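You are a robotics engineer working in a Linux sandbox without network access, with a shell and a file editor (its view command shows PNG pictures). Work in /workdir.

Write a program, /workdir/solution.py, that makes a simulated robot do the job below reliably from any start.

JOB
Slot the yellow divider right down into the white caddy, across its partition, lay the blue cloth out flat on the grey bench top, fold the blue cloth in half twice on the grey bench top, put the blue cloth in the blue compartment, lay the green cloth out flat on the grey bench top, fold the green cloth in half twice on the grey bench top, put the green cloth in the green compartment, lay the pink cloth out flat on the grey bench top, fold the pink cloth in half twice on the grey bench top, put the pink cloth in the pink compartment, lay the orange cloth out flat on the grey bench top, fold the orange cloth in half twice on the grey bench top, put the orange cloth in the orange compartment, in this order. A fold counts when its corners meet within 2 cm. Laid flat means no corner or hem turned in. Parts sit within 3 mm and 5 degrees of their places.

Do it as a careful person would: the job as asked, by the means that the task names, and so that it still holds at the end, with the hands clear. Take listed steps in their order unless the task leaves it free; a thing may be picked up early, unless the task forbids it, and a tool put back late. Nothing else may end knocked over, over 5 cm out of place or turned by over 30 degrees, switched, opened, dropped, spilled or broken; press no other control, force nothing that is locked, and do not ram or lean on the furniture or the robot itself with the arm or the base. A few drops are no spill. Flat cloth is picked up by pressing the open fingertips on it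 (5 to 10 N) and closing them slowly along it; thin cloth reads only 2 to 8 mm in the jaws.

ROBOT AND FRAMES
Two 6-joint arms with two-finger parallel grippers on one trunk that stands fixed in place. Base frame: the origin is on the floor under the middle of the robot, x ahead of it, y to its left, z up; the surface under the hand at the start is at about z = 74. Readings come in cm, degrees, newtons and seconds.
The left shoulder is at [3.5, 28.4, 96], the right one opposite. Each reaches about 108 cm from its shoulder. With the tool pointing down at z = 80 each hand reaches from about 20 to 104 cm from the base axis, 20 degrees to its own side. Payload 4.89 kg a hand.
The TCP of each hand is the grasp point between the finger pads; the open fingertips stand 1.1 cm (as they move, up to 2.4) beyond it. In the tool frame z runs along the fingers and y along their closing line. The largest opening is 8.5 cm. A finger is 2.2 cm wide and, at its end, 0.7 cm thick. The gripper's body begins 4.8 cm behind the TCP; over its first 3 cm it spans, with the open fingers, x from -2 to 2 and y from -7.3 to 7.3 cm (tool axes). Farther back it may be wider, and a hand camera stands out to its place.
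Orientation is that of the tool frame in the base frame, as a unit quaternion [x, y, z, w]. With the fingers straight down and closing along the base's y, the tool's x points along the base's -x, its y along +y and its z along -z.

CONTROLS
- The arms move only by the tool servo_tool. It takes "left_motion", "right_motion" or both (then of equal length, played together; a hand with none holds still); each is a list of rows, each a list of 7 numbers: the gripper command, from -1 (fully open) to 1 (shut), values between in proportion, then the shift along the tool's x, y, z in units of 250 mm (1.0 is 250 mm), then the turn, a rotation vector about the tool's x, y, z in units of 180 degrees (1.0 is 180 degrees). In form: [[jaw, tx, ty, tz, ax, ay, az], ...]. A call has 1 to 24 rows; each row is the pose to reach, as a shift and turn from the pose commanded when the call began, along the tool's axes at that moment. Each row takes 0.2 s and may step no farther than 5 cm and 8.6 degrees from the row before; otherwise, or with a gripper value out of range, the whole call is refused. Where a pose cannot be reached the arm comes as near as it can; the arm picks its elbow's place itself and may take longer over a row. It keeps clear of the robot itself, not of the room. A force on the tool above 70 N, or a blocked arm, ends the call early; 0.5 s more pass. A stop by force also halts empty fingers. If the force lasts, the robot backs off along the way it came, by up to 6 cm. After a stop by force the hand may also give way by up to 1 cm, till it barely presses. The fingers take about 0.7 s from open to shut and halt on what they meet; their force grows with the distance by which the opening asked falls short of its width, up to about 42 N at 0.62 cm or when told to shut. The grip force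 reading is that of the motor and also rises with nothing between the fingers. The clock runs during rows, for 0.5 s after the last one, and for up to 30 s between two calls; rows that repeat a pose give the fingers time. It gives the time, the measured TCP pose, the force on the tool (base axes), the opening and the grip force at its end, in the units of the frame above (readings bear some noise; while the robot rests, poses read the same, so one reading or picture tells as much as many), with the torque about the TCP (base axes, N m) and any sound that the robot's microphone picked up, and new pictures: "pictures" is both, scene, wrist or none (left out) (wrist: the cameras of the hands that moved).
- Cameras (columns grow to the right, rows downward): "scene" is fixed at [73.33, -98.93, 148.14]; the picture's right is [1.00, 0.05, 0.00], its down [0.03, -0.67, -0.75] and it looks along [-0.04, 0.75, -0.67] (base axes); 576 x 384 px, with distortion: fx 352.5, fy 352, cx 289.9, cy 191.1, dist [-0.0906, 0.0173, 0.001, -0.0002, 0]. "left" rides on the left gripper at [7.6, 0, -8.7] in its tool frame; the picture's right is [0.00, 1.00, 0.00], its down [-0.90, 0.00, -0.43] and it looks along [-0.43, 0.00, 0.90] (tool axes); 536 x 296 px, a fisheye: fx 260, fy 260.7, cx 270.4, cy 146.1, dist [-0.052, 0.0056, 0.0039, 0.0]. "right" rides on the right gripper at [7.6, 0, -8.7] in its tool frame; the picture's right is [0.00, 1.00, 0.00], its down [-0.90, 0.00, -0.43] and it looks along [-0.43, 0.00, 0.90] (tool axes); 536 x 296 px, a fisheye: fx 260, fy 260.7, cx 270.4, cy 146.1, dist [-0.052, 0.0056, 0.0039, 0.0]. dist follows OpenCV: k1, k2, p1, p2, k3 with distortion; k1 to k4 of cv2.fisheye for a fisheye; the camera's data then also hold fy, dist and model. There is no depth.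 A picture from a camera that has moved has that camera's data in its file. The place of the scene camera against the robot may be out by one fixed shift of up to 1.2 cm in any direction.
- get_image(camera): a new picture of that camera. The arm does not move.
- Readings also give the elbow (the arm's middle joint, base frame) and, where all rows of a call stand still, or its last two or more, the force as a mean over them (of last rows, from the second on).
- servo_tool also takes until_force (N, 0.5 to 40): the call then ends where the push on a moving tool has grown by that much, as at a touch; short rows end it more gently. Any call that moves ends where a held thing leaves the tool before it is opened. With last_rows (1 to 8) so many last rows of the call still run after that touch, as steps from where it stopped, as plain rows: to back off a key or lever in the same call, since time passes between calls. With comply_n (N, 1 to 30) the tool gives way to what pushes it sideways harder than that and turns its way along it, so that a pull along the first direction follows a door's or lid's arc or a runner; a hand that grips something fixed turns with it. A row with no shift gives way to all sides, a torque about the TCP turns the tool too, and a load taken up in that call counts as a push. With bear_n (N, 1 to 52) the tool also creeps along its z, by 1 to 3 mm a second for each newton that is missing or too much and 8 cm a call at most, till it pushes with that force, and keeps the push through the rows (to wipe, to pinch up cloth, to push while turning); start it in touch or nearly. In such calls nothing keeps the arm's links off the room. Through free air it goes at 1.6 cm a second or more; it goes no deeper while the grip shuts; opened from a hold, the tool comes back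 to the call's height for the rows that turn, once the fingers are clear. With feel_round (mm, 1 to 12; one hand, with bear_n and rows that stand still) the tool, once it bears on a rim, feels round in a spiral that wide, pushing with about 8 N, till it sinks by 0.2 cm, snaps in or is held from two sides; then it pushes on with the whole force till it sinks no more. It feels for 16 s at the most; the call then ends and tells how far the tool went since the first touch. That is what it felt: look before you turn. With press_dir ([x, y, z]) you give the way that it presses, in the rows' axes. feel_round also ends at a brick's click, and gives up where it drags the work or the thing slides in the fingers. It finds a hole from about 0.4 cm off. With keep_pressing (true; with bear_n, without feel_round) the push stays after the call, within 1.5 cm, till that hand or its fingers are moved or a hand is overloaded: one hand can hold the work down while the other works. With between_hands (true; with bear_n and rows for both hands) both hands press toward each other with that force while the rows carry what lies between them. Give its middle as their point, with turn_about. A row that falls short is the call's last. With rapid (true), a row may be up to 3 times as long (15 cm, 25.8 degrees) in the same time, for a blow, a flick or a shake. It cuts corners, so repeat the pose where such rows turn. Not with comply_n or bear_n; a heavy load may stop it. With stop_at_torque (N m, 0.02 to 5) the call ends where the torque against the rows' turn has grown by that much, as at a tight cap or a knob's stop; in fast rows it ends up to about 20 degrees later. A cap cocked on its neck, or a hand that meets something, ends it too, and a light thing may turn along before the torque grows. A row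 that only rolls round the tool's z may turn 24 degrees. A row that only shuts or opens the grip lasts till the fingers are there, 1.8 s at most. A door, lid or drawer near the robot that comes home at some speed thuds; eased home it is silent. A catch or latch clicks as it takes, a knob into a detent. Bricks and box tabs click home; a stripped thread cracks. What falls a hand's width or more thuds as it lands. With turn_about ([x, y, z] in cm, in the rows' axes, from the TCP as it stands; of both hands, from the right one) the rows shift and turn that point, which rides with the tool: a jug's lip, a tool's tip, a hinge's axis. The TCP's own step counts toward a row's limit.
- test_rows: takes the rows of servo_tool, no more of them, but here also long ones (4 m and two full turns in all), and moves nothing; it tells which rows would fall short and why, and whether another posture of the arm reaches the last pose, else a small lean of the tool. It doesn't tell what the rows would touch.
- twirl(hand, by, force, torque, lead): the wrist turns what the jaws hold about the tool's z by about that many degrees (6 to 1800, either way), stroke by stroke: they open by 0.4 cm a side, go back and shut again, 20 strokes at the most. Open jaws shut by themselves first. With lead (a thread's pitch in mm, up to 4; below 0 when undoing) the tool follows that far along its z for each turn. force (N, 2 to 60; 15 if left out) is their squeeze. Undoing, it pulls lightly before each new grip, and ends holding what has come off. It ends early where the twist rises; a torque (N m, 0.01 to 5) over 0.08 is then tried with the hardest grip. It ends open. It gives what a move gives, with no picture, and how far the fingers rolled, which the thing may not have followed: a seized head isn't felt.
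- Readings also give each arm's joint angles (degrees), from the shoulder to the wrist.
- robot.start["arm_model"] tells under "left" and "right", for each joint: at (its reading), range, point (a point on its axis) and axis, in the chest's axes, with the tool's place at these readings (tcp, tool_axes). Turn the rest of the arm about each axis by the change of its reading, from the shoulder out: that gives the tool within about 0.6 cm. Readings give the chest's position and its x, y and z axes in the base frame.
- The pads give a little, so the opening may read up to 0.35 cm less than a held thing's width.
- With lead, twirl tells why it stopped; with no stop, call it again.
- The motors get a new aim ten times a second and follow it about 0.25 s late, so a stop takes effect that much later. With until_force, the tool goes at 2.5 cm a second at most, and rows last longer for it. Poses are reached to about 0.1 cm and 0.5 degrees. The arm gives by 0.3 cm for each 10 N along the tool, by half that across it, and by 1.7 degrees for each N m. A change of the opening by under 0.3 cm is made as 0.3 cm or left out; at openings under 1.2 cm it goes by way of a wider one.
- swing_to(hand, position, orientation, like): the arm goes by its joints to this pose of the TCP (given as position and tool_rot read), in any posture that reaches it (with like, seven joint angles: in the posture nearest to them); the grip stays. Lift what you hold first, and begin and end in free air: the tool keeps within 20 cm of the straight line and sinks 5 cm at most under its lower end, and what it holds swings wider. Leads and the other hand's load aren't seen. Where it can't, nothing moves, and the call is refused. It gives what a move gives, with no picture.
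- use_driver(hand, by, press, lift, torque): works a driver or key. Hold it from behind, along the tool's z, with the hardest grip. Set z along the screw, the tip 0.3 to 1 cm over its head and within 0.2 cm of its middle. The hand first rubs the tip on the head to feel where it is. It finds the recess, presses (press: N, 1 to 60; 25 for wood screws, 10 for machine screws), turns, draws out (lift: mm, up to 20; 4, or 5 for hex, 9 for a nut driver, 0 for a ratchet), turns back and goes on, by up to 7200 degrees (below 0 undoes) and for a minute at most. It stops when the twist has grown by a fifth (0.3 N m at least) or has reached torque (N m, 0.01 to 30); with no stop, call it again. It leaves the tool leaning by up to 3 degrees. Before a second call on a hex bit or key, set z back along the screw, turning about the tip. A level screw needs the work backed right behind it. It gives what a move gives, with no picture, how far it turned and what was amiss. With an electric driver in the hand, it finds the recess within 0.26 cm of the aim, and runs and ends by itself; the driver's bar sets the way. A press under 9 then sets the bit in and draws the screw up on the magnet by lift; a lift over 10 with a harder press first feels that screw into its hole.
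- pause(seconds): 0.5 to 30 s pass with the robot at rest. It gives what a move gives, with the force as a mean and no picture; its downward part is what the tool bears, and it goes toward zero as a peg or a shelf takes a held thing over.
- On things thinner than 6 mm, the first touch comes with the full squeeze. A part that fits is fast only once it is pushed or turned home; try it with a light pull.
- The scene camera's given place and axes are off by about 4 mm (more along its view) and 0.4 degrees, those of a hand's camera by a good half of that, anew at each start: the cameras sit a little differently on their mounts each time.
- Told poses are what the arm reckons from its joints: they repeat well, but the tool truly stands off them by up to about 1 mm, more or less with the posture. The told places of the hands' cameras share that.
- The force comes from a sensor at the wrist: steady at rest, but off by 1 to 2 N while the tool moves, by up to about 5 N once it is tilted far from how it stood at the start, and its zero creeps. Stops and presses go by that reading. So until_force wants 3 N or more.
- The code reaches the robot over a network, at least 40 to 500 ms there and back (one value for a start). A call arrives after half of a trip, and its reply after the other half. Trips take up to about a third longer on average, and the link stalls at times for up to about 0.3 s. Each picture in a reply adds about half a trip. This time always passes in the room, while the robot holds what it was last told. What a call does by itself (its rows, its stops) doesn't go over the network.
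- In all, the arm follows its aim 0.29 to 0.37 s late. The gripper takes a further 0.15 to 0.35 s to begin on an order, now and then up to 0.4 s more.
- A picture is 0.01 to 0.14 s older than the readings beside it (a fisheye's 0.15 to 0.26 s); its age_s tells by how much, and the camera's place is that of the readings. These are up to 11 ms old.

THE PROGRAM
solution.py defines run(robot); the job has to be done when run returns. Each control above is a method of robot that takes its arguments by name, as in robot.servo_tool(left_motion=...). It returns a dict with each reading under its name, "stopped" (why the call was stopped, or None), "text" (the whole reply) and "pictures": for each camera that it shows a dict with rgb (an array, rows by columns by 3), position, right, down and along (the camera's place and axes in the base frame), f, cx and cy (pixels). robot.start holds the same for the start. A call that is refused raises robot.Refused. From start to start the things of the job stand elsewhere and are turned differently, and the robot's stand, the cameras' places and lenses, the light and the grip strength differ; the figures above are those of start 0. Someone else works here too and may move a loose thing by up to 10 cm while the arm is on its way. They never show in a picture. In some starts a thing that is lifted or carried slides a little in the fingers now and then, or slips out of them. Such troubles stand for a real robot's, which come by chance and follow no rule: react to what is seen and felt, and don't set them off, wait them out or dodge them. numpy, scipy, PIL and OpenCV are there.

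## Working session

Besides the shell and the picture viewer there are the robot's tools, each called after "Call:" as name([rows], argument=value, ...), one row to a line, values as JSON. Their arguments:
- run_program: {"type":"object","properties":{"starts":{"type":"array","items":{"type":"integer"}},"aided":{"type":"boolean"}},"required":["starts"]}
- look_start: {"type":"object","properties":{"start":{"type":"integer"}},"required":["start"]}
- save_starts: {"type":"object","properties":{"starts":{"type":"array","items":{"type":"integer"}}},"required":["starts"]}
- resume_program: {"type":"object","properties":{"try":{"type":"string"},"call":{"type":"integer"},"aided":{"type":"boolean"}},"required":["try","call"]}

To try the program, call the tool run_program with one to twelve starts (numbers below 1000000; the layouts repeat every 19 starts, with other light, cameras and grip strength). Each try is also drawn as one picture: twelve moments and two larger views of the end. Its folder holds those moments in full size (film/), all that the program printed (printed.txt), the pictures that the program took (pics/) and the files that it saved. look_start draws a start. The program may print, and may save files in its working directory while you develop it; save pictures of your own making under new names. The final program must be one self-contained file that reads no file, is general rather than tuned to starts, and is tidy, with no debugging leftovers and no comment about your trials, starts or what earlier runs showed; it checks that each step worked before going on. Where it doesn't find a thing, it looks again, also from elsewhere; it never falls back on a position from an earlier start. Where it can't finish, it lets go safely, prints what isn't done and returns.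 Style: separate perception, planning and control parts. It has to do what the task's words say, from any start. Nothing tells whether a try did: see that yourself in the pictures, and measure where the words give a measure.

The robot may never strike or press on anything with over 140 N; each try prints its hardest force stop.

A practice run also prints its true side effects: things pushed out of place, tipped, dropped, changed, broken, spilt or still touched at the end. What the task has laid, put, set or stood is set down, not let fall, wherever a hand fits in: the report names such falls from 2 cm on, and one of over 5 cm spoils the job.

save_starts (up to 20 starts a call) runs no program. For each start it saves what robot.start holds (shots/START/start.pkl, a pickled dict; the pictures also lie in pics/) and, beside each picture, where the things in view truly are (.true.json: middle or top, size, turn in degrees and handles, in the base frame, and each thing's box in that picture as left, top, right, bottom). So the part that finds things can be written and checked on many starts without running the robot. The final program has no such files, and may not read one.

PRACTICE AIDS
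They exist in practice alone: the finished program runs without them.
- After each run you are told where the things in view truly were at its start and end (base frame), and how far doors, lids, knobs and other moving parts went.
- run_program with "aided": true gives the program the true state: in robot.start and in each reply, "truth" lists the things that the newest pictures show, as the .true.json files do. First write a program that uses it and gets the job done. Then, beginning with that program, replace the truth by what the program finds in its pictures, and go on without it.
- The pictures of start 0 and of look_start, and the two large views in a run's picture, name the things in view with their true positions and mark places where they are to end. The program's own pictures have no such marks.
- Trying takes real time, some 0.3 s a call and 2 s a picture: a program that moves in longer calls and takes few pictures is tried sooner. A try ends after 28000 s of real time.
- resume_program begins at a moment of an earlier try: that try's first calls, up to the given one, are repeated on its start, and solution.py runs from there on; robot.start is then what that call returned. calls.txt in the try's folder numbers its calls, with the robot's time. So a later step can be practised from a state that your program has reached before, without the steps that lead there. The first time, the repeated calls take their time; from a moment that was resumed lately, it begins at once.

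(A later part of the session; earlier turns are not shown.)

```bash
cd /workdir; cat t44.py; cat src/dev.py src/dev2.py src/dev3.py src/e37.py; cat un.py
```

```text
"""signed offsets (long = out through the short hem, lat = out through the long hem) of the layers 2,3,4 against the bottom one"""
import sys,glob,re,pickle,numpy as np
from lib import *
from tv import load,CAD
fm=lambda v:"["+" ".join(f"{x:4.1f}" for x in v)+"]"
R={}
for run in sys.argv[1:]:
  for f in sorted(glob.glob(f"runs/{run}*/log.txt")):
    d=f[:-7]; order=None; way=None; tag=""
    for l in open(f):
        p=l.split()
        if l.startswith("PLAN") and "clamp" in l: tag=l.split("clamp")[1].strip()
        if l.startswith("VAR") and p[1] in("away","toward"): way=p[1]
        if not l.startswith("SEE"): continue
        th=float(p[3]); x=pickle.load(open(d+f"v{int(p[1]):04d}.pkl","rb")); T=x["truth"].get(p[2]+" cloth")
        if not T or "own_corners" not in T: continue
        c=np.array(T["own_corners"]); D=norm(c[:,None,:2]-c[:,:2])
        if th<0.2: flat=c; continue
        if D.max()>10:
            flipped=c[:,0]<c[:,0].mean(); near=flat[:,0]<flat[:,0].mean(); top=~near if way=="toward" else near
            order=np.argsort(np.where(flipped,3-top,top*1),kind='stable'); prev=None; continue
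        v=load(d+f"v{int(p[1]):04d}.pkl")['view']; cl=find_cloth(v,p[2],74.7,T['centre'],None if th==1 else CAD(x['truth']))
        if cl is None: continue
        fr=np.roll(cl.frame,-np.argmin(norm(cl.frame-c[:,:2].mean(0))),0); u=unit(fr[0]-fr[2]); lo,la=direction(heading(u)+45),direction(heading(u)-45)
        q=c[order][:,:2]; q=q[1:]-q[0]; k={.7:'F2',.3:'ov',.4:'ov',1:'ST'}[th]
        if k=='ov': prev=(q@lo,q@la,c[order][:,2]-74); continue
        if k=='F2': f2=(q@lo,q@la,c[order][:,2]-74)
        if k=='ST' and prev and D.max()<4: print(tag.split()[-1].ljust(7),tag.split()[0].ljust(5),d[14:-1]+p[2][0],f'{D.max():.1f} F2',fm(f2[0]),fm(f2[1]),f'z{f2[2][3]:.1f} d',fm(q@lo-f2[0]),fm(q@la-f2[1]),fm(c[order][:,2]-74.4)); R.setdefault(tag.split()[-1][:4],[]).append(np.r_[q@lo-f2[0],q@la-f2[1]]); R.setdefault('ST',[]).append(np.r_[q@lo,q@la])
for k,v in R.items(): print(k,fm(np.median(v,0)),fm(np.std(v,0)))

# ---- dev only
import time as _time, pickle as _pickle, traceback as _tb
_LOG = open("log.txt", "w"); _T0 = _time.time(); TRUTH = {}; _N = [0]
def print(*x):
    _LOG.write(" ".join(map(str, x)) + "\n"); _LOG.flush()
np.set_printoptions(precision=2, suppress=True, linewidth=200)
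def which(robot):
    t = robot.start["truth"]; t = t.get("things") if isinstance(t, dict) else t
    x, y, _ = next(q for q in t if q["name"] == "white cloth caddy")["centre"]; return round(x - 64), round(y + 42)
def _note(r):
    t = r.get("truth")
    if t:
        for x in (t.get("things") if isinstance(t, dict) else t): TRUTH[x["name"]] = x
class Stop(BaseException): pass
CAP = [1800]
class Spy:
    def __init__(s, robot):
        s._r = robot; s.start = robot.start; s.Refused = robot.Refused; _note(robot.start); s.last = robot.start
    def __getattr__(s, name):
        def call(**kw):
            if _time.time() - _T0 > CAP[0] and name == "test_rows": raise Stop
            _N[0] += 1
            r = getattr(s._r, name)(**kw); _note(r)
            who = ">".join(f.name for f in _tb.extract_stack()[-7:-1] if f.name not in ("play", "move", "go", "<module>", "_run_code", "_run_module_as_main", "run", "wrapped"))
            if name == "get_image":
                p = r["pictures"][kw["camera"]]
                _pickle.dump(dict(pic=p, cam=kw["camera"], truth=dict(TRUTH), who=who), open(f"v{_N[0]:04d}.pkl", "wb"))
                print(f"  #{_N[0]} {who} {kw['camera']}")
            elif name == "test_rows": print(f"  #{_N[0]} test", max(map(len, kw.values())), r["text"][:300].replace("\n", " | "))
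            elif "clock" in r:
                hs = [h for h in HANDS if h + "_motion" in kw]
                extra = [e for e in r["text"].split("chest axes")[-1].split("\n")[1:] if not e.startswith("truth")]
                print(f"  #{_N[0]} {_time.time()-_T0:.0f}s t={r['clock']} {who}", *[f"| {h[0]} {r[h+'_position']} F{r.get(h+'_mean force', r[h+'_contact_force'])} w{r[h+'_gripper_width']} g{r[h+'_grip_force']}" for h in hs], *([">>", extra] if extra else []))
            return r
        return call
def show(name):
    t = TRUTH.get(name)
    if t: print("TRUE", name, *([t["own_corners"], t["lies_open"], t["top_z"]] if "own_corners" in t else [t["centre"], t["yaw"], t.get("tilt")]))
def dist(name):
    t = TRUTH.get(name + " cloth")
    if not t or "own_corners" not in t: return "?"
    c = np.array(t["own_corners"]); return f"{[round(float(norm(c[i, :2] - c[j, :2])), 1) for i, j in ((0, 1), (1, 2), (2, 3), (3, 0), (0, 2), (1, 3))]} {(c[:, 2] - 74).round(1)} {t['lies_open']} top{round(t['top_z'] - 74, 1)}".replace(",", "")
def _after(cls, name, f):
    o = getattr(cls, name)
    def wrapped(self, *a, **k):
        r = None
        try: r = o(self, *a, **k); return r
        finally: f(self, r, *a)
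    setattr(cls, name, wrapped)
def _seen(self, c, colour, height, thickness, *a):
    head = "SEE", _N[0], colour, thickness, "|", f"t{self.arms.reply['clock']:.0f}"
    if c is None: print("VAR NOCLOTH")
    elif thickness < 0.3 and c.opened < 0.76: print(*head, round(c.opened, 2))
    else: print(*head, f"u{c.unevenness():.2f}" if thickness < 0.3 else f"{c.sides.round(1)} d{c.dent():.1f}", "| T", dist(colour))
_after(Lookout, "see_cloth", _seen)
_LOOK = [0]
_after(Arms, "look", lambda *a: _LOOK.__setitem__(0, _N[0]))
def _chosen(self, p, *a):
    if p is None: return
    f = lambda g: [(h[0], *[round(float(x), 1) for x in (*q.tips[:2], q.yaw, q.lean)]) for h, q in g.items()]
    if isinstance(p, Sliding): print("PLAN", _LOOK[0], repr(f(p.stops[0])), "|", "stroke" if len(p.stops) == 4 else "dangle" if len(p.stops[0]) == 2 and len(p.stops) == 3 else "slide")
    elif isinstance(p, Clamping): print("PLAN", _LOOK[0], repr(f(p.closing()[-1])), "|", f"clamp{'T' * isinstance(p, Turning)}{p.tilt}/{p.splay} y{p.tracks[-1].origin[1] + 4:.0f}", p.spin if isinstance(p, Flipping) else f"to{heading(p.goal.way):.0f}")
    else: print("PLAN", _LOOK[0], repr(f(p.grips)), "|", len(p.grips), f"way{heading(p.track.way):.0f} ", f"t{p.tilt}" * (p.tilt not in (0, 40)), f"d{p.drag}" * (p.drag == 4))
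_after(Hands, "choose", _chosen)
_after(Hands, "pinch", lambda self, r, poses: print("W", [self.arms.width(h) for h in poses]))
_after(Hands, "clamp", lambda self, r, c, *a: print("W", [self.arms.width(h) for h in c.approach()]))
_after(Hands, "stretch", lambda self, r, p: r and print("SPAN", round(r.track.span)))
_after(Hands, "slot", lambda self, r, *a: print("VAR SLOT", r and round(r, 2), self.arms.reply["clock"]))
_after(DividerStep, "feel_in_slot", lambda self, r: (print("FELT", r and (r.position, round(r.dip, 2))), show("yellow divider")))
_after(Cloth, "first_fold_error", lambda self, r, w: print(f"E{r:.2f}"))
_after(Cloth, "second_fold_error", lambda self, r, w: print(f"E{r:.2f} st{self.stagger(w):.1f} r{self.rumple():.2f}"))
_se = stowing_error
def stowing_error(view, caddy, colour):
    r = _se(view, caddy, colour); print("SEE", _N[0], colour, 1.0, f"| E{r:.2f} | T", dist(colour)); return r
_lp = label_in_place
def label_in_place(view, caddy, colour):
    print(f"  L{view.share_of(colour, caddy.to_base(along_sides(on_label(colour, LABEL_SIDE - 1.6), 10))):.2f}"); return _lp(view, caddy, colour)
_run = run
def run(robot):
    try: _run(Spy(robot))
    except Stop: print("VAR STOP")
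    except Exception: print("VAR", _tb.format_exc()[-700:])
LAY = {}
def corners_of(colour): return np.array(TRUTH[colour + " cloth"]["own_corners"])
def note_sides(colour, plan, k):
    if colour + " cloth" not in TRUTH: return
    h, g = next(iter(plan.grips.items())); way = direction(heading(plan.track.way) - plan.track.yaws[h] + g.yaw)
    LAY[k] = (corners_of(colour)[:, :2] - np.mean([p.tips[:2] for p in plan.grips.values()], 0)) @ way
    LAY["z"] = corners_of(colour)[:, 2] - 74
def order(): return np.argsort([{(0, 0): 0, (1, 0): 1, (1, 1): 2, (0, 1): 3}[int(a > 0), int(b > 0)] for a, b in zip(LAY[1], LAY[2])])
def fmt(v): return "[" + " ".join(f"{x:.1f}" for x in v) + "]"
def layers(colour, way):
    c = corners_of(colour)[order()]; m = np.array(TRUTH[colour + " cloth"]["centre"]); q = c[:, :2] - c[0, :2]
    lat = leftward(way) * np.sign((c[:, :2].mean(0) - m[:2]) @ leftward(way))
    return f"MAX {norm(c[:, None, :2] - c[:, :2]).max():.1f} long{fmt(-q[1:] @ way)} lat{fmt(q[1:] @ lat)} z{fmt(c[:, 2] - 74)}"
_AM = {'left': {'at': [10.23, 14.58, 0.0, 92.03, 106.61, 90.01, 10.23], 'range': [[-170.0, 170.0], [-95.0, 112.0], [0.0, 0.0], [2.0, 164.0], [-66.0, 273.0], [-170.0, 170.0], [-175.0, 175.0]], 'point': [[6.0, 42.0, 0.0], [3.55, 28.42, 0.0], [3.55, 28.42, 0.0], [16.41, 39.41, 41.13], [53.37, 32.74, 29.92], [51.12, 20.24, 29.92], [60.96, 18.47, 19.92]], 'axis': [[0.0, 0.0, -1.0], [0.1776, 0.9841, 0.0], [0.0, 0.0, 0.0], [0.1776, 0.9841, 0.0], [-0.1776, -0.9841, 0.0], [0.9841, -0.1776, -0.0001], [0.0001, -0.0003, 1.0]], 'slides': [False, False, False, False, False, False, False], 'tcp': [60.96, 18.47, 5.72], 'tool_axes': [[-1.0, 0.0, 0.0001], [0.0, 1.0, 0.0003], [-0.0001, 0.0003, -1.0]]}, 'right': {'at': [-4.86, -7.1, 0.0, 104.7, 97.55, 89.95, -4.87], 'range': [[-170.0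, 170.0], [-95.0, 112.0], [0.0, 0.0], [2.0, 164.0], [-66.0, 273.0], [-170.0, 170.0], [-175.0, 175.0]], 'point': [[6.0, -42.0, 0.0], [7.17, -28.25, 0.0], [7.17, -28.25, 0.0], [0.83, -40.86, 42.17], [39.54, -44.15, 36.98], [40.62, -31.49, 36.98], [50.57, -32.33, 26.98]], 'axis': [[0.0, 0.0, 1.0], [0.0846, 0.9964, 0.0], [0.0, 0.0, 0.0], [0.0846, 0.9964, 0.0], [-0.0846, -0.9964, 0.0], [-0.9964, 0.0846, 0.0009], [-0.0009, 0.0009, -1.0]], 'slides': [False, False, False, False, False, False, False], 'tcp': [50.56, -32.32, 12.77], 'tool_axes': [[-1.0, -0.0003, 0.0009], [-0.0003, 1.0, 0.0009], [-0.0009, 0.0009, -1.0]]}}
def resumed(robot):
    robot = Spy(robot); robot.start = dict(robot.start)
    robot.start.setdefault("arm_model", _AM)
    lo = Lookout(Hands(Arms(robot), Reach(robot.start))); lo.arms.look("scene")
    lo.note_caddy(Placed(at_height(np.array(TRUTH["grey bench top"]["top"]) - [6, 29.3, 0], 74.37), 0.0)); lo.reach.bench_z = 73.92
    lo.bench.solids["stand"] = rectangle(lo.caddy.position + [0, 21, 0], 0, *STAND_SIZE)
    return lo
CAP[0] = 950
_f1 = Cloth.first_fold_error
Cloth.first_fold_error = lambda self, w: _f1(self, w) - 1
_f2 = Cloth.second_fold_error
Cloth.second_fold_error = lambda self, w: _f2(self, w) - 1
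_se2 = stowing_error
def stowing_error(*a): _se2(*a); raise Stop
_lf = ClothStep.lay_flat
def _alt(self):
    c = _lf(self)
    if not self.turns and not hasattr(self, "forced"):
        self.forced = True; self.turn_over(c); c = _lf(self)
    return c
ClothStep.lay_flat = _alt
"""un.py RUN start+letter ... : every picture of that cloth in an unaided try (those that are centred on it), with measures"""
import sys,json,os,re
from tv import *
def pics(d):
    out=[]; tint={}
    for f in sorted(glob.glob(d+'/pics/*.png'),key=lambda f:int(os.path.basename(f).split('_')[0])):
        n,cam=os.path.basename(f)[:-4].split('_')
        if cam=='scene' or int(n)<3: continue
        j=json.load(open(f[:-4]+'.json')); j['rgb']=cv2.imread(f)[...,::-1].copy()
        tint.setdefault(cam,View.tint_of(j)); out.append((int(n),View(j,tint[cam])))
    return out
OFF=[(0,0),(0,5),(-5,0),(-15,0),(-10,0),(-5,0),(0,10),(5,0),(0,5),(-10,5),(0,0),(0,-5),(-10,0),(5,5),(5,5),(-5,0),(-10,5),(-10,-5),(5,-10)]
def story(run,s):
    cad=Placed(at_height(np.array([64,-42])+OFF[s%19],74.37),0); ig=rectangle(cad.position,0,36,36); k=0; out=[]; seen=False
    for n,v in pics(f'runs/{run}_start{s}'):
        h=v.position[2]-73.92
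        if n<45 or v.axes[2,2]>-0.95: continue
        if depth_inside(ig,v.position)>0:
            if abs(h-30)<1:
                cl=min(CLOTHS,key=lambda c:norm(cad.to_base([*LABELS[c],0])[:2]-v.position[:2])); m=cad.to_base([*LABELS[cl],.3])
                out.append((cl,n,'ST',v,find_cloth(v,cl,m[2],m),stowing_error(v,cad,cl)))
            continue
        z=74.62 if h<31 else 74.32 if abs(h-42)<0.7 else 74.07
        cs=[(cl,find_cloth(v,cl,z,v.position[:2],ig)) for cl in CLOTHS]; cs=[x for x in cs if x[1]]
        if not cs: continue
        cl,c=min(cs,key=lambda x:norm(x[1].middle-v.position[:2]))
        if h<31: out.append((cl,n,'F2',v,c,c.second_fold_error(unit([1,-1]))))
        elif abs(h-42)<0.7: out.append((cl,n,'F1',v,c,c.first_fold_error(direction(0))))
        elif abs(h-38)<0.7 and out and out[-1][2] in('F1','F2','ov'): out.append((cl,n,'ov',v,c,0))
        else: out.append((cl,n,'u' if c.is_nearly_flat() else 'o',v,c,c.unevenness() if c.is_nearly_flat() else c.opened))
    return out
def tile_of(s,n,k,v,c,e,size=100):
    h=16 if c.opened>0.37 or k=='o' else 9; z=dict(ST=74.9,F2=74.62,F1=74.3,ov=74.4).get(k,74.1)
    top=TopView(v,z,c.middle,h,h/size); im,px=draw(top)
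    g=cv2.cvtColor(im,cv2.COLOR_BGR2GRAY).astype(float); m=np.median(g[size-30:size+30,size-30:size+30]); im=np.uint8(np.clip(im+1.5*(g-m)[...,None]+25,0,255)).copy()
    cv2.putText(im,f"{s}#{n} {k} {e:.2f}",(2,11),0,0.42,(0,0,255),1); return im
if __name__=='__main__':
    T=[]; last=int(os.environ.get('N',7))
    for a in sys.argv[2:]:
        s=int(re.match(r'\d+',a)[0]); S=story(sys.argv[1],s)
        for l in a.lstrip('0123456789') or 'bgpo':
            R=[r for r in S if r[0][0]==l]; print(s,l,*[f'{r[2]}{r[5]:.2f}' if r[2]!='ov' else '>' for r in R])
            R=R[-last:]; T+=[tile_of(s,*r[1:]) for r in R]+[np.zeros((201,201,3),np.uint8)]*(last-len(R))
    mont(T,'v/a.png',min(last,7),1)
```

```bash
cd /workdir && ls runs | tail -30; ls runs/053_start286 | head; cat runs/053_start286/printed.txt; head -5 runs/053_start286/calls.txt; cat fs.py; python3 fs.py 052; python3 fs.py 051
```

```text
049_start212
049_start213
049_start216
049_start220
049_start222
049_start225
050_start209
050_start212
050_start216
050_start218
050_start222
050_start227
051_start249
051_start250
051_start253
051_start254
051_start260
051_start264
052_start249
052_start269
052_start275
052_start280
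052_start283
052_start284
053_start285
053_start286
053_start287
053_start288
053_start289
053_start290
calls.txt
film
film.png
pics
printed.txt
solution.py
The blue cloth needs another go: stopped in row 17 (right hand): the held thing left the tool; the commanded pose is now the measured one.
The job is done.
1 0.1 s get_image
2 2.9 s servo_tool
3 3.0 s get_image
4 7.2 s servo_tool
5 7.3 s get_image
"""one line per cloth for full runs"""
import sys,glob,re
for f in sorted(glob.glob(f"runs/{sys.argv[1]}*/log.txt")):
    out=[f.split("/")[1][9:]]; col=None; t=""
    for l in open(f):
        l=l.rstrip(); p=l.split()
        if l.startswith("  #"):
            m=re.search(r" t=([\d.]+)",l); t=m.group(1) if m else t
        if l.startswith("SEE"):
            if p[2]!=col: col=p[2]; out.append(f"\n  {col[0].upper()}@{float(t):.0f}")
            m=re.search(r"T \[(.*?)\] \[(.*?)\]",l); d=sorted(map(float,m.group(1).split())) if m else None; th=float(p[3])
            if th<0.3: out.append(p[6].lstrip("0") if "T" not in p else f"{p[6]}"+(f"({d[0]},{d[4]})" if d and float(p[6][1:])<1.4 else ""))
            elif th<0.5: last=f"#{p[1]}"+(f"={d[1]}" if d else "")
            elif th<0.8: last=f"#{p[1]}"+(f"={d[-1]}" if d else "")
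            else: out.append(f"STOW#{p[1]}"+(f"={d[-1]} {p[-1]}" if d else "")+" "+p[5])
        elif l.startswith("PLAN"):
            q=l.split("| ")[1].split()[0]; out.append({"st":"s","sl":">","da":"d","cl":q[5:]}.get(q[:2],f"[{q}]"))
        elif l.startswith("E"): out.append(("F1" if len(p)==1 else "F2")+last+" "+p[0])
        elif l.startswith("VAR"): out.append(l[4:])
        elif l.startswith(("The ","Giving","Not done","A corner")): out.append("!"+l.split("go: ")[-1].split("; the comm")[0].replace("the corners of the ","")[:90])
    print(*out,"t",t)
249 SLOT 0.1 67.0 
  B@100 .36 [2] u2.36 d u-0.26(25.0,35.1) > T54/8 u-0.28(25.3,35.6) [2] F1#84=0.5 E-0.50 > 60/0 F2#101=0.7 E-0.77 > 60/0 STOW#120=1.0 top1.9 E-0.71 
  G@336 .21 [2] !the fingers hold nothing. .22 [1] .25 [2] .47 [2] .61 [2] u6.24 d u0.44(23.9,33.4) > T54/8 u0.34(24.2,33.9) s u0.07(24.8,34.8) d u-0.02(24.9,34.9) [2] F1#219=1.4 E-0.67 > 60/0 F2#236=1.4 E-0.81 > 60/0 STOW#255=1.7 top1.8 E-0.63 
  P@717 .21 [2] .53 [2] u1.40 d u-0.37(25.0,35.1) > T54/8 u-0.28(25.3,35.6) [2] F1#312=0.5 E-0.55 > 60/0 F2#329=0.7 E0.31 !second fold don't meet. .25 [1] .32 [2] !stopped in row 13 (left hand): the held thing left the tool .18 [2] .33 [2] u3.59 d u-0.03(24.2,33.9) > T54/8 u-0.28(25.0,35.1) [2] F1#412=0.8 E-0.41 > 60/0 F2#429=0.7 E-0.81 > 60/0 STOW#448=0.9 top2.6 E-0.72 
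  O@1277 .38 [2] .43 [2] .62 [2] u10.08 d u-0.25(24.9,35.3) > T54/8 u-0.31(25.3,35.7) [2] F1#517=0.5 E-0.46 > 60/0 F2#534=0.6 E-0.84 > 60/0 STOW#553=0.7 top1.8 E-0.52 !The job is done. t 1587.4
269 SLOT 0.1 61.7 
  B@91 .36 [2] u1.53 d u-0.24(24.2,34.4) > T48/30 u-0.27(25.2,35.7) [2] F1#84=0.6 E-0.46 > 48/22 F2#101=1.2 E-0.59 > 52/15 STOW#120=0.8 top2.2 E-0.84 
  G@301 .5 [2] u1.20(24.3,34.8) d u-0.26(25.2,35.9) > T48/30 !the fingers hold nothing. u2.96 d u0.05(24.6,34.9) > T48/30 u-0.17(24.2,35.0) [2] F1#185=0.3 E-0.55 > 48/22 F2#202=1.2 E-0.58 > 52/15 STOW#221=1.3 top4.0 E0.08 [1] !it did not stay folded in its compartment. .24 [1] !the fingers hold nothing. .23 [1] .26 [2] .37 [2] u1.19(22.8,32.6) d u0.34(23.4,33.7) > T48/30 u0.16(24.1,33.8) s u0.07(24.5,34.6) d u0.16(24.5,34.4) > T48/30 u0.25(24.0,33.5) s u0.05(24.7,34.4) [2] F1#347=1.1 E-0.66 > 48/22 F2#364=2.2 E-0.72 > 52/15 STOW#383=2.4 top2.1 E-0.47 
  P@975 .24 [2] u6.08 d u-0.15(24.9,34.5) > T48/30 !the fingers hold nothing. u3.83 d u0.33(24.7,33.9) s u0.44(24.6,33.9) [2] u5.16 d u0.24(24.6,34.5) > T48/30 u0.33(24.8,34.9) s u0.41(24.7,34.6) d u0.33(24.9,35.0) !A corner of the pink cloth stays creased. [2] F1#483=2.5 E-0.62 > 48/22 F2#502=2.6 E-0.81 > 52/15 STOW#521=2.7 top2.8 E-0.73 
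  O@1315 .38 [2] u0.11(23.5,33.7) d u0.01(24.1,34.4) > T48/30 !the fingers hold nothing. u1.03(23.3,33.5) d u-0.26(24.5,35.0) [2] F1#570=0.6 E-0.42 > 48/22 F2#587=1.8 E-0.03 > > > 48/22 STOW#621=15.5 top6.1 E6.44 [1] !it did not stay folded in its compartment. .31 [1] .47 [2] !the fingers hold nothing. .47 [2] u7.32 d u0.06(24.8,34.9) > T48/30 u0.08(24.5,33.7) d u0.17(24.6,33.7) s u0.06(24.5,33.9) > T48/30 u0.14(24.8,34.7) d u0.32(24.8,35.0) s u-0.12(25.0,35.4) [2] F1#736=0.6 E-0.42 > 48/22 F2#753=0.7 E-0.43 > 52/15 STOW#772=0.7 top1.8 E0.12 [1] !it did not stay folded in its compartment. .27 [1] .33 [2] !the fingers hold nothing. .33 STOP t 2031.4
275 SLOT 0.09 70.2 
  B@104 .36 [2] u0.66(22.3,31.5) d u0.51(23.7,33.5) [2] u5.08 d u-0.28(25.1,35.5) > T48/22 u-0.27(25.1,35.4) [2] F1#101=0.7 E-0.63 > > 52/15 F2#124=1.9 E0.30 !second fold don't meet. .25 [1] .31 [2] !the fingers hold nothing. .3 [2] .2 [2] .49 [2] u9.93 d u1.27(22.0,31.4) > T48/22 u-0.03(24.2,34.9) d u-0.06(24.5,35.2) > T48/22 u1.04(24.1,34.1) s u0.30(24.5,34.9) d u0.29(24.3,34.8) > T48/22 u0.29(24.5,34.9) [2] F1#266=1.3 E-0.50 > 52/15 F2#284=0.3 E-0.66 > 54/8 STOW#305=0.5 top2.3 E-0.73 
  G@890 .22 [2] .37 [2] .48 [2] u-0.02(23.8,34.2) d u-0.27(24.5,35.0) > T48/22 u0.29(24.4,34.7) s u-0.05(25.0,35.5) d u-0.04(24.9,35.4) [2] F1#393=0.4 E-0.59 > 52/15 F2#411=8.1 E2.00 !second fold don't meet. .25 [1] .37 [2] !stopped in row 19 (right hand): the held thing left the tool .46 [2] .46 [2] u2.55 d u-0.37(25.1,35.4) > T48/22 u0.28(24.5,34.3) s u-0.15(24.9,35.1) [2] F1#498=0.6 E-0.07 > 52/15 F2#516=1.5 E-0.08 > 54/0 STOW#537=1.7 top2.4 E-0.51 
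  P@1552 .23 [2] !the fingers hold nothing. .24 [2] .28 [2] .49 [2] !stopped in row 19 (right hand): the held thing left the tool u7.24 d u-0.28(24.7,34.9) > T48/22 u-0.27(25.1,35.8) [2] F1#614=1.2 E-0.02 > 52/15 F2#632=1.8 E0.50 !second fold don't meet. .25 [1] .27 [2] !stopped in row 16 (left hand): the held thing left the tool .26 STOP t 1914.3
280 SLOT 0.12 60.9 
  B@93 .36 [2] u0.59(23.8,34.3) d u-0.14(25.0,35.5) > T60/0 u-0.27(25.4,35.9) [2] F1#84=0.5 E-0.43 > 60/0 F2#100=0.7 E-0.86 > 60/0 STOW#119=0.7 top1.8 E-0.86 
  G@301 .25 [1] .4 [2] .44 [2] !the fingers hold nothing. .44 [2] .63 [2] u13.33 d u4.38 > T60/0 !the fingers hold nothing. u3.87 s u3.93 d u3.22 > T60/0 !the fingers hold nothing. u3.31 s u3.99 d u3.63 > T60/0 !stopped in row 9 (left hand): the held thing left the tool .47 [2] .38 [2] .66 [2] .69 d .75 > T60/0 u1.81 s u1.83 d u6.51 [2] u13.83 d u1.71 > T60/0 u0.49(24.0,33.8) !A corner of the green cloth stays creased. [2] F1#357=2.1 E-0.65 > 60/0 F2#373=0.5 E-0.32 > > > !it would not slide to the bench's edge. .25 [1] .3 [2] .55 [2] .61 [2] .72 d u5.84 [2] u6.82 d u5.88 [2] u7.77 d u-0.23(24.7,35.0) > T60/0 u-0.19(24.9,35.2) [2] F1#504=0.7 E-0.27 > 60/0 F2#520=0.5 E-0.83 > 60/0 STOW#539=0.9 top2.2 E-0.77 
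  P@1403 .25 [1] .38 [2] u14.61 d u-0.35(25.2,35.3) > T60/0 u-0.26(25.3,35.9) [2] F1#595=0.5 E-0.47 > 60/0 F2#611=0.9 E-0.40 > 60/0 STOW#630=0.8 top1.7 E-0.41 
  O@1627 .37 [1] .41 [2] u6.02 d u-0.28(24.9,35.4) > T60/0 u-0.27(25.0,35.2) [2] F1#686=0.9 E-0.38 > 60/0 F2#705=0.9 E-0.71 > 60/0 STOW#724=0.5 top1.8 E-0.67 !The job is done. t 1861.9
283 SLOT 0.15 64.2 
  B@94 .36 [2] u0.89(23.0,33.3) d u-0.03(23.8,35.0) > T48/22 u-0.14(24.9,35.7) [2] F1#85=0.2 E-0.49 > 52/15 F2#103=0.5 E-0.55 > 54/8 STOW#124=0.9 top2.3 E-0.87 
  G@316 .23 [2] !the fingers hold nothing. .25 [2] .22 [2] .68 [2] u17.83 d u0.17(24.4,35.2) > T48/22 u-0.26(25.2,35.6) [2] F1#200=0.3 E-0.78 > 52/15 F2#218=18.5 E2.40 !second fold don't meet. .27 [1] .34 [2] .5 [2] !the fingers hold nothing. .51 [2] .75 d u2.53 [2] u6.25 d u1.88 > T48/22 u-0.17(24.9,35.4) [2] F1#312=0.5 E-0.47 > 52/15 !the fingers hold nothing. .45 [1] .35 [2] !the fingers hold nothing. .35 [2] .67 [2] u6.97 d u0.29(23.3,34.5) > T48/22 u-0.05(24.8,35.0) d u-0.04(25.0,35.2) > T48/22 u0.36(22.4,33.9) s u0.20(22.9,34.5) d u0.22(23.1,34.7) > T48/22 u0.14(24.5,35.0) [2] F1#450=1.0 E-0.41 > 52/15 F2#468=17.7 E2.49 !second fold don't meet. .27 [1] .31 [2] .41 [2] u7.05 d u-0.04(24.1,34.3) > T48/22 u-0.14(24.6,35.1) [2] F1#538=1.1 E0.34 !first fold don't meet. .49 [2] u0.72(23.7,33.9) d u-0.16(24.6,35.2) > T48/22 !the fingers hold nothing. u6.60 d u-0.09(24.5,35.0) [2] F1#588=1.2 E0.34 !first fold don't meet. .49 [2] u2.32 d u-0.27(24.8,35.3) > T48/22 !the fingers hold nothing. u4.91 d u0.03(24.6,35.2) > T48/22 !the fingers hold nothing. u6.83 d u0.04(24.8,35.1) [2] F1#655=1.1 E0.34 !first fold don't meet. .49 [2] u1.97 d u-0.27(25.0,35.7) > T48/22 !the fingers hold nothing. u1.79 d u-0.06(24.3,35.1) > T48/22 !the fingers hold nothing. u3.90 d u0.09(24.6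,35.3) > T48/22 u1.99 d u1.65 [2] u15.18 d u-0.27(24.6,35.4) > T48/22 !the fingers hold nothing. u2.43 d u-0.27(24.9,35.5) STOP t 2007.2
284 SLOT 0.05 71.2 
  B@105 .36 [2] u3.02 d u-0.22(24.7,34.6) > T60/0 u-0.36(25.3,35.9) [2] F1#84=0.4 E-0.59 > 60/0 F2#101=0.9 E-0.63 > 60/0 STOW#120=0.7 top1.9 E-0.62 
  G@340 .25 [2] .37 [2] u0.73(24.4,34.9) d u-0.37(25.2,35.6) > T60/0 u-0.26(25.3,35.9) [2] F1#177=0.0 E-0.62 > 60/0 F2#194=0.8 E-0.65 > 60/0 STOW#213=0.6 top1.8 E-0.60 
  P@614 .34 [2] .59 [2] u5.82 d u0.45(24.4,34.9) > T60/0 u-0.27(25.2,35.4) [2] F1#274=0.9 E-0.35 > 60/0 F2#291=1.7 E-0.45 > 60/0 STOW#310=1.2 top2.5 E-0.68 
  O@889 .38 [1] .74 [2] u5.36 d u-0.06(24.3,33.9) > T60/0 u-0.19(25.0,35.6) [2] F1#368=0.7 E-0.35 > 60/0 F2#385=0.4 E-0.75 > 60/0 STOW#404=0.4 top1.7 E-0.59 !The job is done. t 1167.1
249 SLOT 0.12 67.2 
  B@100 .36 [2] u0.74(23.8,33.7) d u-0.60(24.6,35.1) > T54/8 u-0.54(25.3,35.8) [2] F1#90=0.6 E-0.52 > 60/0 F2#107=0.8 E-0.35 > 60/0 STOW#126=1.2 top1.9 E-0.91 
  G@349 .21 [2] !the fingers hold nothing. .23 [2] !the fingers hold nothing. .23 [2] .67 [2] .5 [2] .57 [2] !the fingers hold nothing. .56 [2] .74 d u0.67(21.7,33.4) > T54/8 u1.15(22.8,34.3) d u0.67(23.4,34.7) > T54/8 !the fingers hold nothing. u2.22 d u0.73(23.3,34.5) > T54/8 u1.51 d u1.95 [2] u3.20 d u2.34 [2] u2.06 d u2.29 > T54/8 u2.33 d u2.31 [2] u1.81 d u2.32 > T54/8 u2.28 d u2.20 [2] u1.73 d u2.34 > T54/8 u2.18 d u2.16 [2] u1.70 d u2.38 > T54/8 u2.17 d u2.36 [2] u1.92 d u2.34 > T54/8 u2.34 d u2.15 [2] u1.72 d u2.30 > T54/8 u2.15 d u2.16 [2] u1.71 d u2.34 > T54/8 u2.33 d u2.17 STOP t 1701.4
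250 SLOT 0.15 62.2 
  B@92 .36 [2] u2.39 d u-0.18(24.6,34.9) > T48/30 u0.13(24.3,35.3) d u-0.34(24.6,35.6) [2] F1#93=0.6 E-0.20 > 48/22 F2#110=1.0 E0.04 !second fold don't meet. .26 [1] .3 [2] .71 [2] u4.34 d u-0.29(24.5,35.3) > T48/30 u-0.51(25.0,35.5) [2] F1#186=0.9 E-0.45 > 48/22 F2#203=0.6 E-0.38 > 52/15 STOW#222=1.0 top4.8 E-0.84 
  G@580 .47 [2] u2.17 d u-0.58(25.5,36.2) > T48/30 !the fingers hold nothing. u1.01(24.1,35.1) d u-0.52(25.4,36.1) [2] F1#275=0.4 E-0.57 > 48/22 F2#292=1.7 E0.59 !second fold don't meet. .25 [1] .28 [2] .67 [2] u2.00 d u0.13(24.7,34.4) > T48/30 u-0.35(24.5,34.8) [2] F1#366=1.1 E-0.54 > 48/22 F2#383=6.1 E0.00 > 52/15 STOW#402=5.9 top2.5 E-0.23 
  P@1052 .24 [2] .74 d u1.50 > > T48/30 u0.12(24.0,35.2) d u-0.39(24.8,35.4) [2] F1#463=0.7 E-0.24 > 48/22 F2#480=1.2 E0.06 !second fold don't meet. .26 [1] .3 [2] .32 [2] .56 [2] u0.28(24.1,34.1) d u-0.48(25.0,34.9) > T48/30 u-0.55(25.1,35.7) [2] F1#564=0.3 E-0.65 > 48/22 F2#581=1.2 E0.28 !second fold don't meet. .26 [1] !the fingers hold nothing. .26 [1] .39 STOP t 1570.9
253 SLOT 0.12 65.8 
  B@100 .36 [2] u2.03 d u-0.27(24.4,35.6) > T60/0 u-0.50(25.2,35.6) [2] F1#95=1.6 E-0.64 > 60/0 F2#111=1.5 E-0.52 > 60/0 STOW#130=1.5 top2.5 E-1.04 
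  G@328 .22 [1] .6 [2] u1.84 d u-0.51(25.2,35.7) > T60/0 u-0.62(25.3,35.8) [2] F1#195=0.7 E-0.64 > 60/0 F2#212=0.7 E-0.51 > 60/0 STOW#231=0.6 top2.9 E-0.82 
  P@589 .3 [1] .38 [2] .66 [2] u1.85 d u-0.28(24.9,35.6) > T60/0 u-0.36(25.2,35.8) [2] F1#305=0.4 E-0.57 > 60/0 F2#321=0.5 E-0.41 > 60/0 STOW#340=0.4 top1.9 E-0.96 
  O@869 .38 [2] u0.03(23.9,33.4) d u-0.32(24.3,34.8) > T60/0 u-0.34(25.2,35.8) [2] F1#395=0.5 E-0.46 > > 60/0 F2#416=1.9 E0.29 !second fold don't meet. .26 [1] .24 [2] !the fingers hold nothing. .25 [2] .37 [2] u2.72 d u2.45 > > > !it would not slide to the bench's edge. u0.89(23.8,34.0) d u0.65(23.8,34.0) > T60/0 u-0.53(24.8,35.7) [2] F1#536=0.5 E-0.46 > > 60/0 F2#557=1.2 E-0.29 > 60/0 STOW#576=1.2 top2.1 E-0.73 !The job is done. t 1452.1
254 SLOT 1.19 63.1 !it has not found its slot. SLOT 0.11 138.3 
  B@172 .36 [2] u1.01(22.1,31.8) d u0.98(23.8,33.7) [2] u1.82 d u-0.35(25.1,35.6) > T60/0 u-0.44(24.8,35.4) [2] F1#137=0.8 E-0.40 > 60/0 F2#154=0.8 E-0.51 > 60/0 STOW#173=1.3 top2.1 E-0.99 
  G@450 .23 [1] .39 [2] !the fingers hold nothing. .4 [2] .65 [2] u2.13 d u-0.19(25.0,35.6) > T60/0 u-0.51(25.3,36.0) [2] F1#254=0.2 E-0.50 > 60/0 F2#271=0.9 E-0.02 > 60/0 STOW#290=0.6 top2.0 E-0.97 
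  P@760 .3 [1] !the fingers hold nothing. .3 [1] .38 [2] .42 [2] !the fingers hold nothing. .42 [2] .43 [2] .36 [2] u5.58 d u1.14(23.8,32.2) > > > !it would not slide to the bench's edge. u0.59(22.1,32.2) d u0.36(23.2,33.4) > T60/0 u-0.37(25.1,35.1) [2] F1#428=0.5 E1.20 !first fold don't meet. .47 [2] !the fingers hold nothing. .28 [2] .19 [2] .53 [2] .68 d u3.32 [2] .76 d u0.62(23.5,32.8) > T60/0 !the fingers hold nothing. u0.86(23.6,32.7) d u0.59(23.7,33.0) > T60/0 u0.22(23.9,34.4) d u0.44(23.9,34.4) > T60/0 u0.64(24.1,33.2) d u0.67(24.1,33.2) [2] u0.61(23.8,33.1) d u0.51(23.9,33.9) > T60/0 u0.40(24.1,33.8) d u0.30(24.2,33.7) > T60/0 u0.42(23.8,33.9) STOP t 1652.7
260 SLOT 0.11 64.7 
  B@106 .36 [2] u0.78(23.6,33.3) d u-0.26(24.6,34.6) > T60/0 u-0.53(25.3,35.9) [2] F1#97=0.4 E-0.59 > 60/0 F2#113=0.8 E-0.18 > 60/0 STOW#132=0.6 top1.8 E-1.08 
  G@331 .26 [1] .41 [2] !the fingers hold nothing. .42 [2] .73 [2] u2.27 d u-0.15(24.7,35.7) > T60/0 u-0.39(25.2,36.0) [2] F1#218=3.2 E1.96 !first fold don't meet. .51 [2] !the fingers hold nothing. .49 [2] .47 [2] .57 [2] u2.07 d u-0.36(25.2,35.8) > T60/0 u-0.34(25.4,36.1) [2] F1#306=2.4 E1.23 !first fold don't meet. .49 [2] !the fingers hold nothing. .49 [2] .43 [2] u4.94 d u0.44(23.8,35.0) > T60/0 u-0.25(25.0,35.7) [2] F1#379=0.1 E-0.72 > 60/0 F2#395=0.6 E-0.50 > 60/0 STOW#414=0.9 top2.0 E-1.09 
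  P@1047 .26 [1] .37 [2] .71 [2] u3.77 d u-0.28(24.6,35.0) > T60/0 u-0.50(24.9,35.7) [2] F1#491=0.4 E-0.53 > 60/0 F2#508=0.4 E-0.26 > 60/0 STOW#527=0.7 top1.9 E-1.13 
  O@1338 .37 [1] .33 [1] .37 [2] .65 [2] u2.44 d u-0.15(25.0,35.0) > T54/0 u-0.50(25.3,35.6) [2] F1#620=0.6 E-0.65 > 60/0 F2#636=0.5 E-0.54 STOP t 1621.0
264 SLOT 0.18 67.6 
  B@99 .36 [2] u1.31(22.3,31.6) d u0.44(23.7,33.7) > T48/22 u-0.33(24.9,35.7) [2] F1#88=0.3 E-0.58 > 52/15 F2#106=1.5 E0.31 !second fold don't meet. .26 [1] .31 [2] .43 [2] .76 [2] u1.98 d u-0.32(25.0,35.4) > T48/22 u-0.47(25.1,35.7) [2] F1#191=2.8 E1.90 !first fold don't meet. .5 [2] u0.36(24.2,34.2) d u-0.20(25.1,35.1) > T48/22 u-0.52(24.8,35.6) [2] F1#244=0.7 E-0.21 > 52/15 F2#262=0.9 E-0.25 > 54/0 STOW#282=0.9 top2.2 E-0.99 
  G@791 .23 [2] !the fingers hold nothing. .29 [2] .44 [2] !the fingers hold nothing. .46 [2] .54 [2] u1.19(17.7,31.1) d u-0.05(24.2,34.0) > T48/22 u-0.49(25.1,35.9) [2] F1#371=0.3 E-0.28 > 52/15 F2#389=1.3 E0.18 !second fold don't meet. .26 [1] .45 [2] .48 [2] u3.28 d u3.11 > T48/22 u-0.33(25.0,35.4) [2] F1#465=0.6 E-0.67 > 52/15 F2#483=1.5 E0.29 !second fold don't meet. .26 [1] .29 [2] .37 [2] !the fingers hold nothing. .38 [2] .3 [2] .37 [2] .32 STOP t 1564.1
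```

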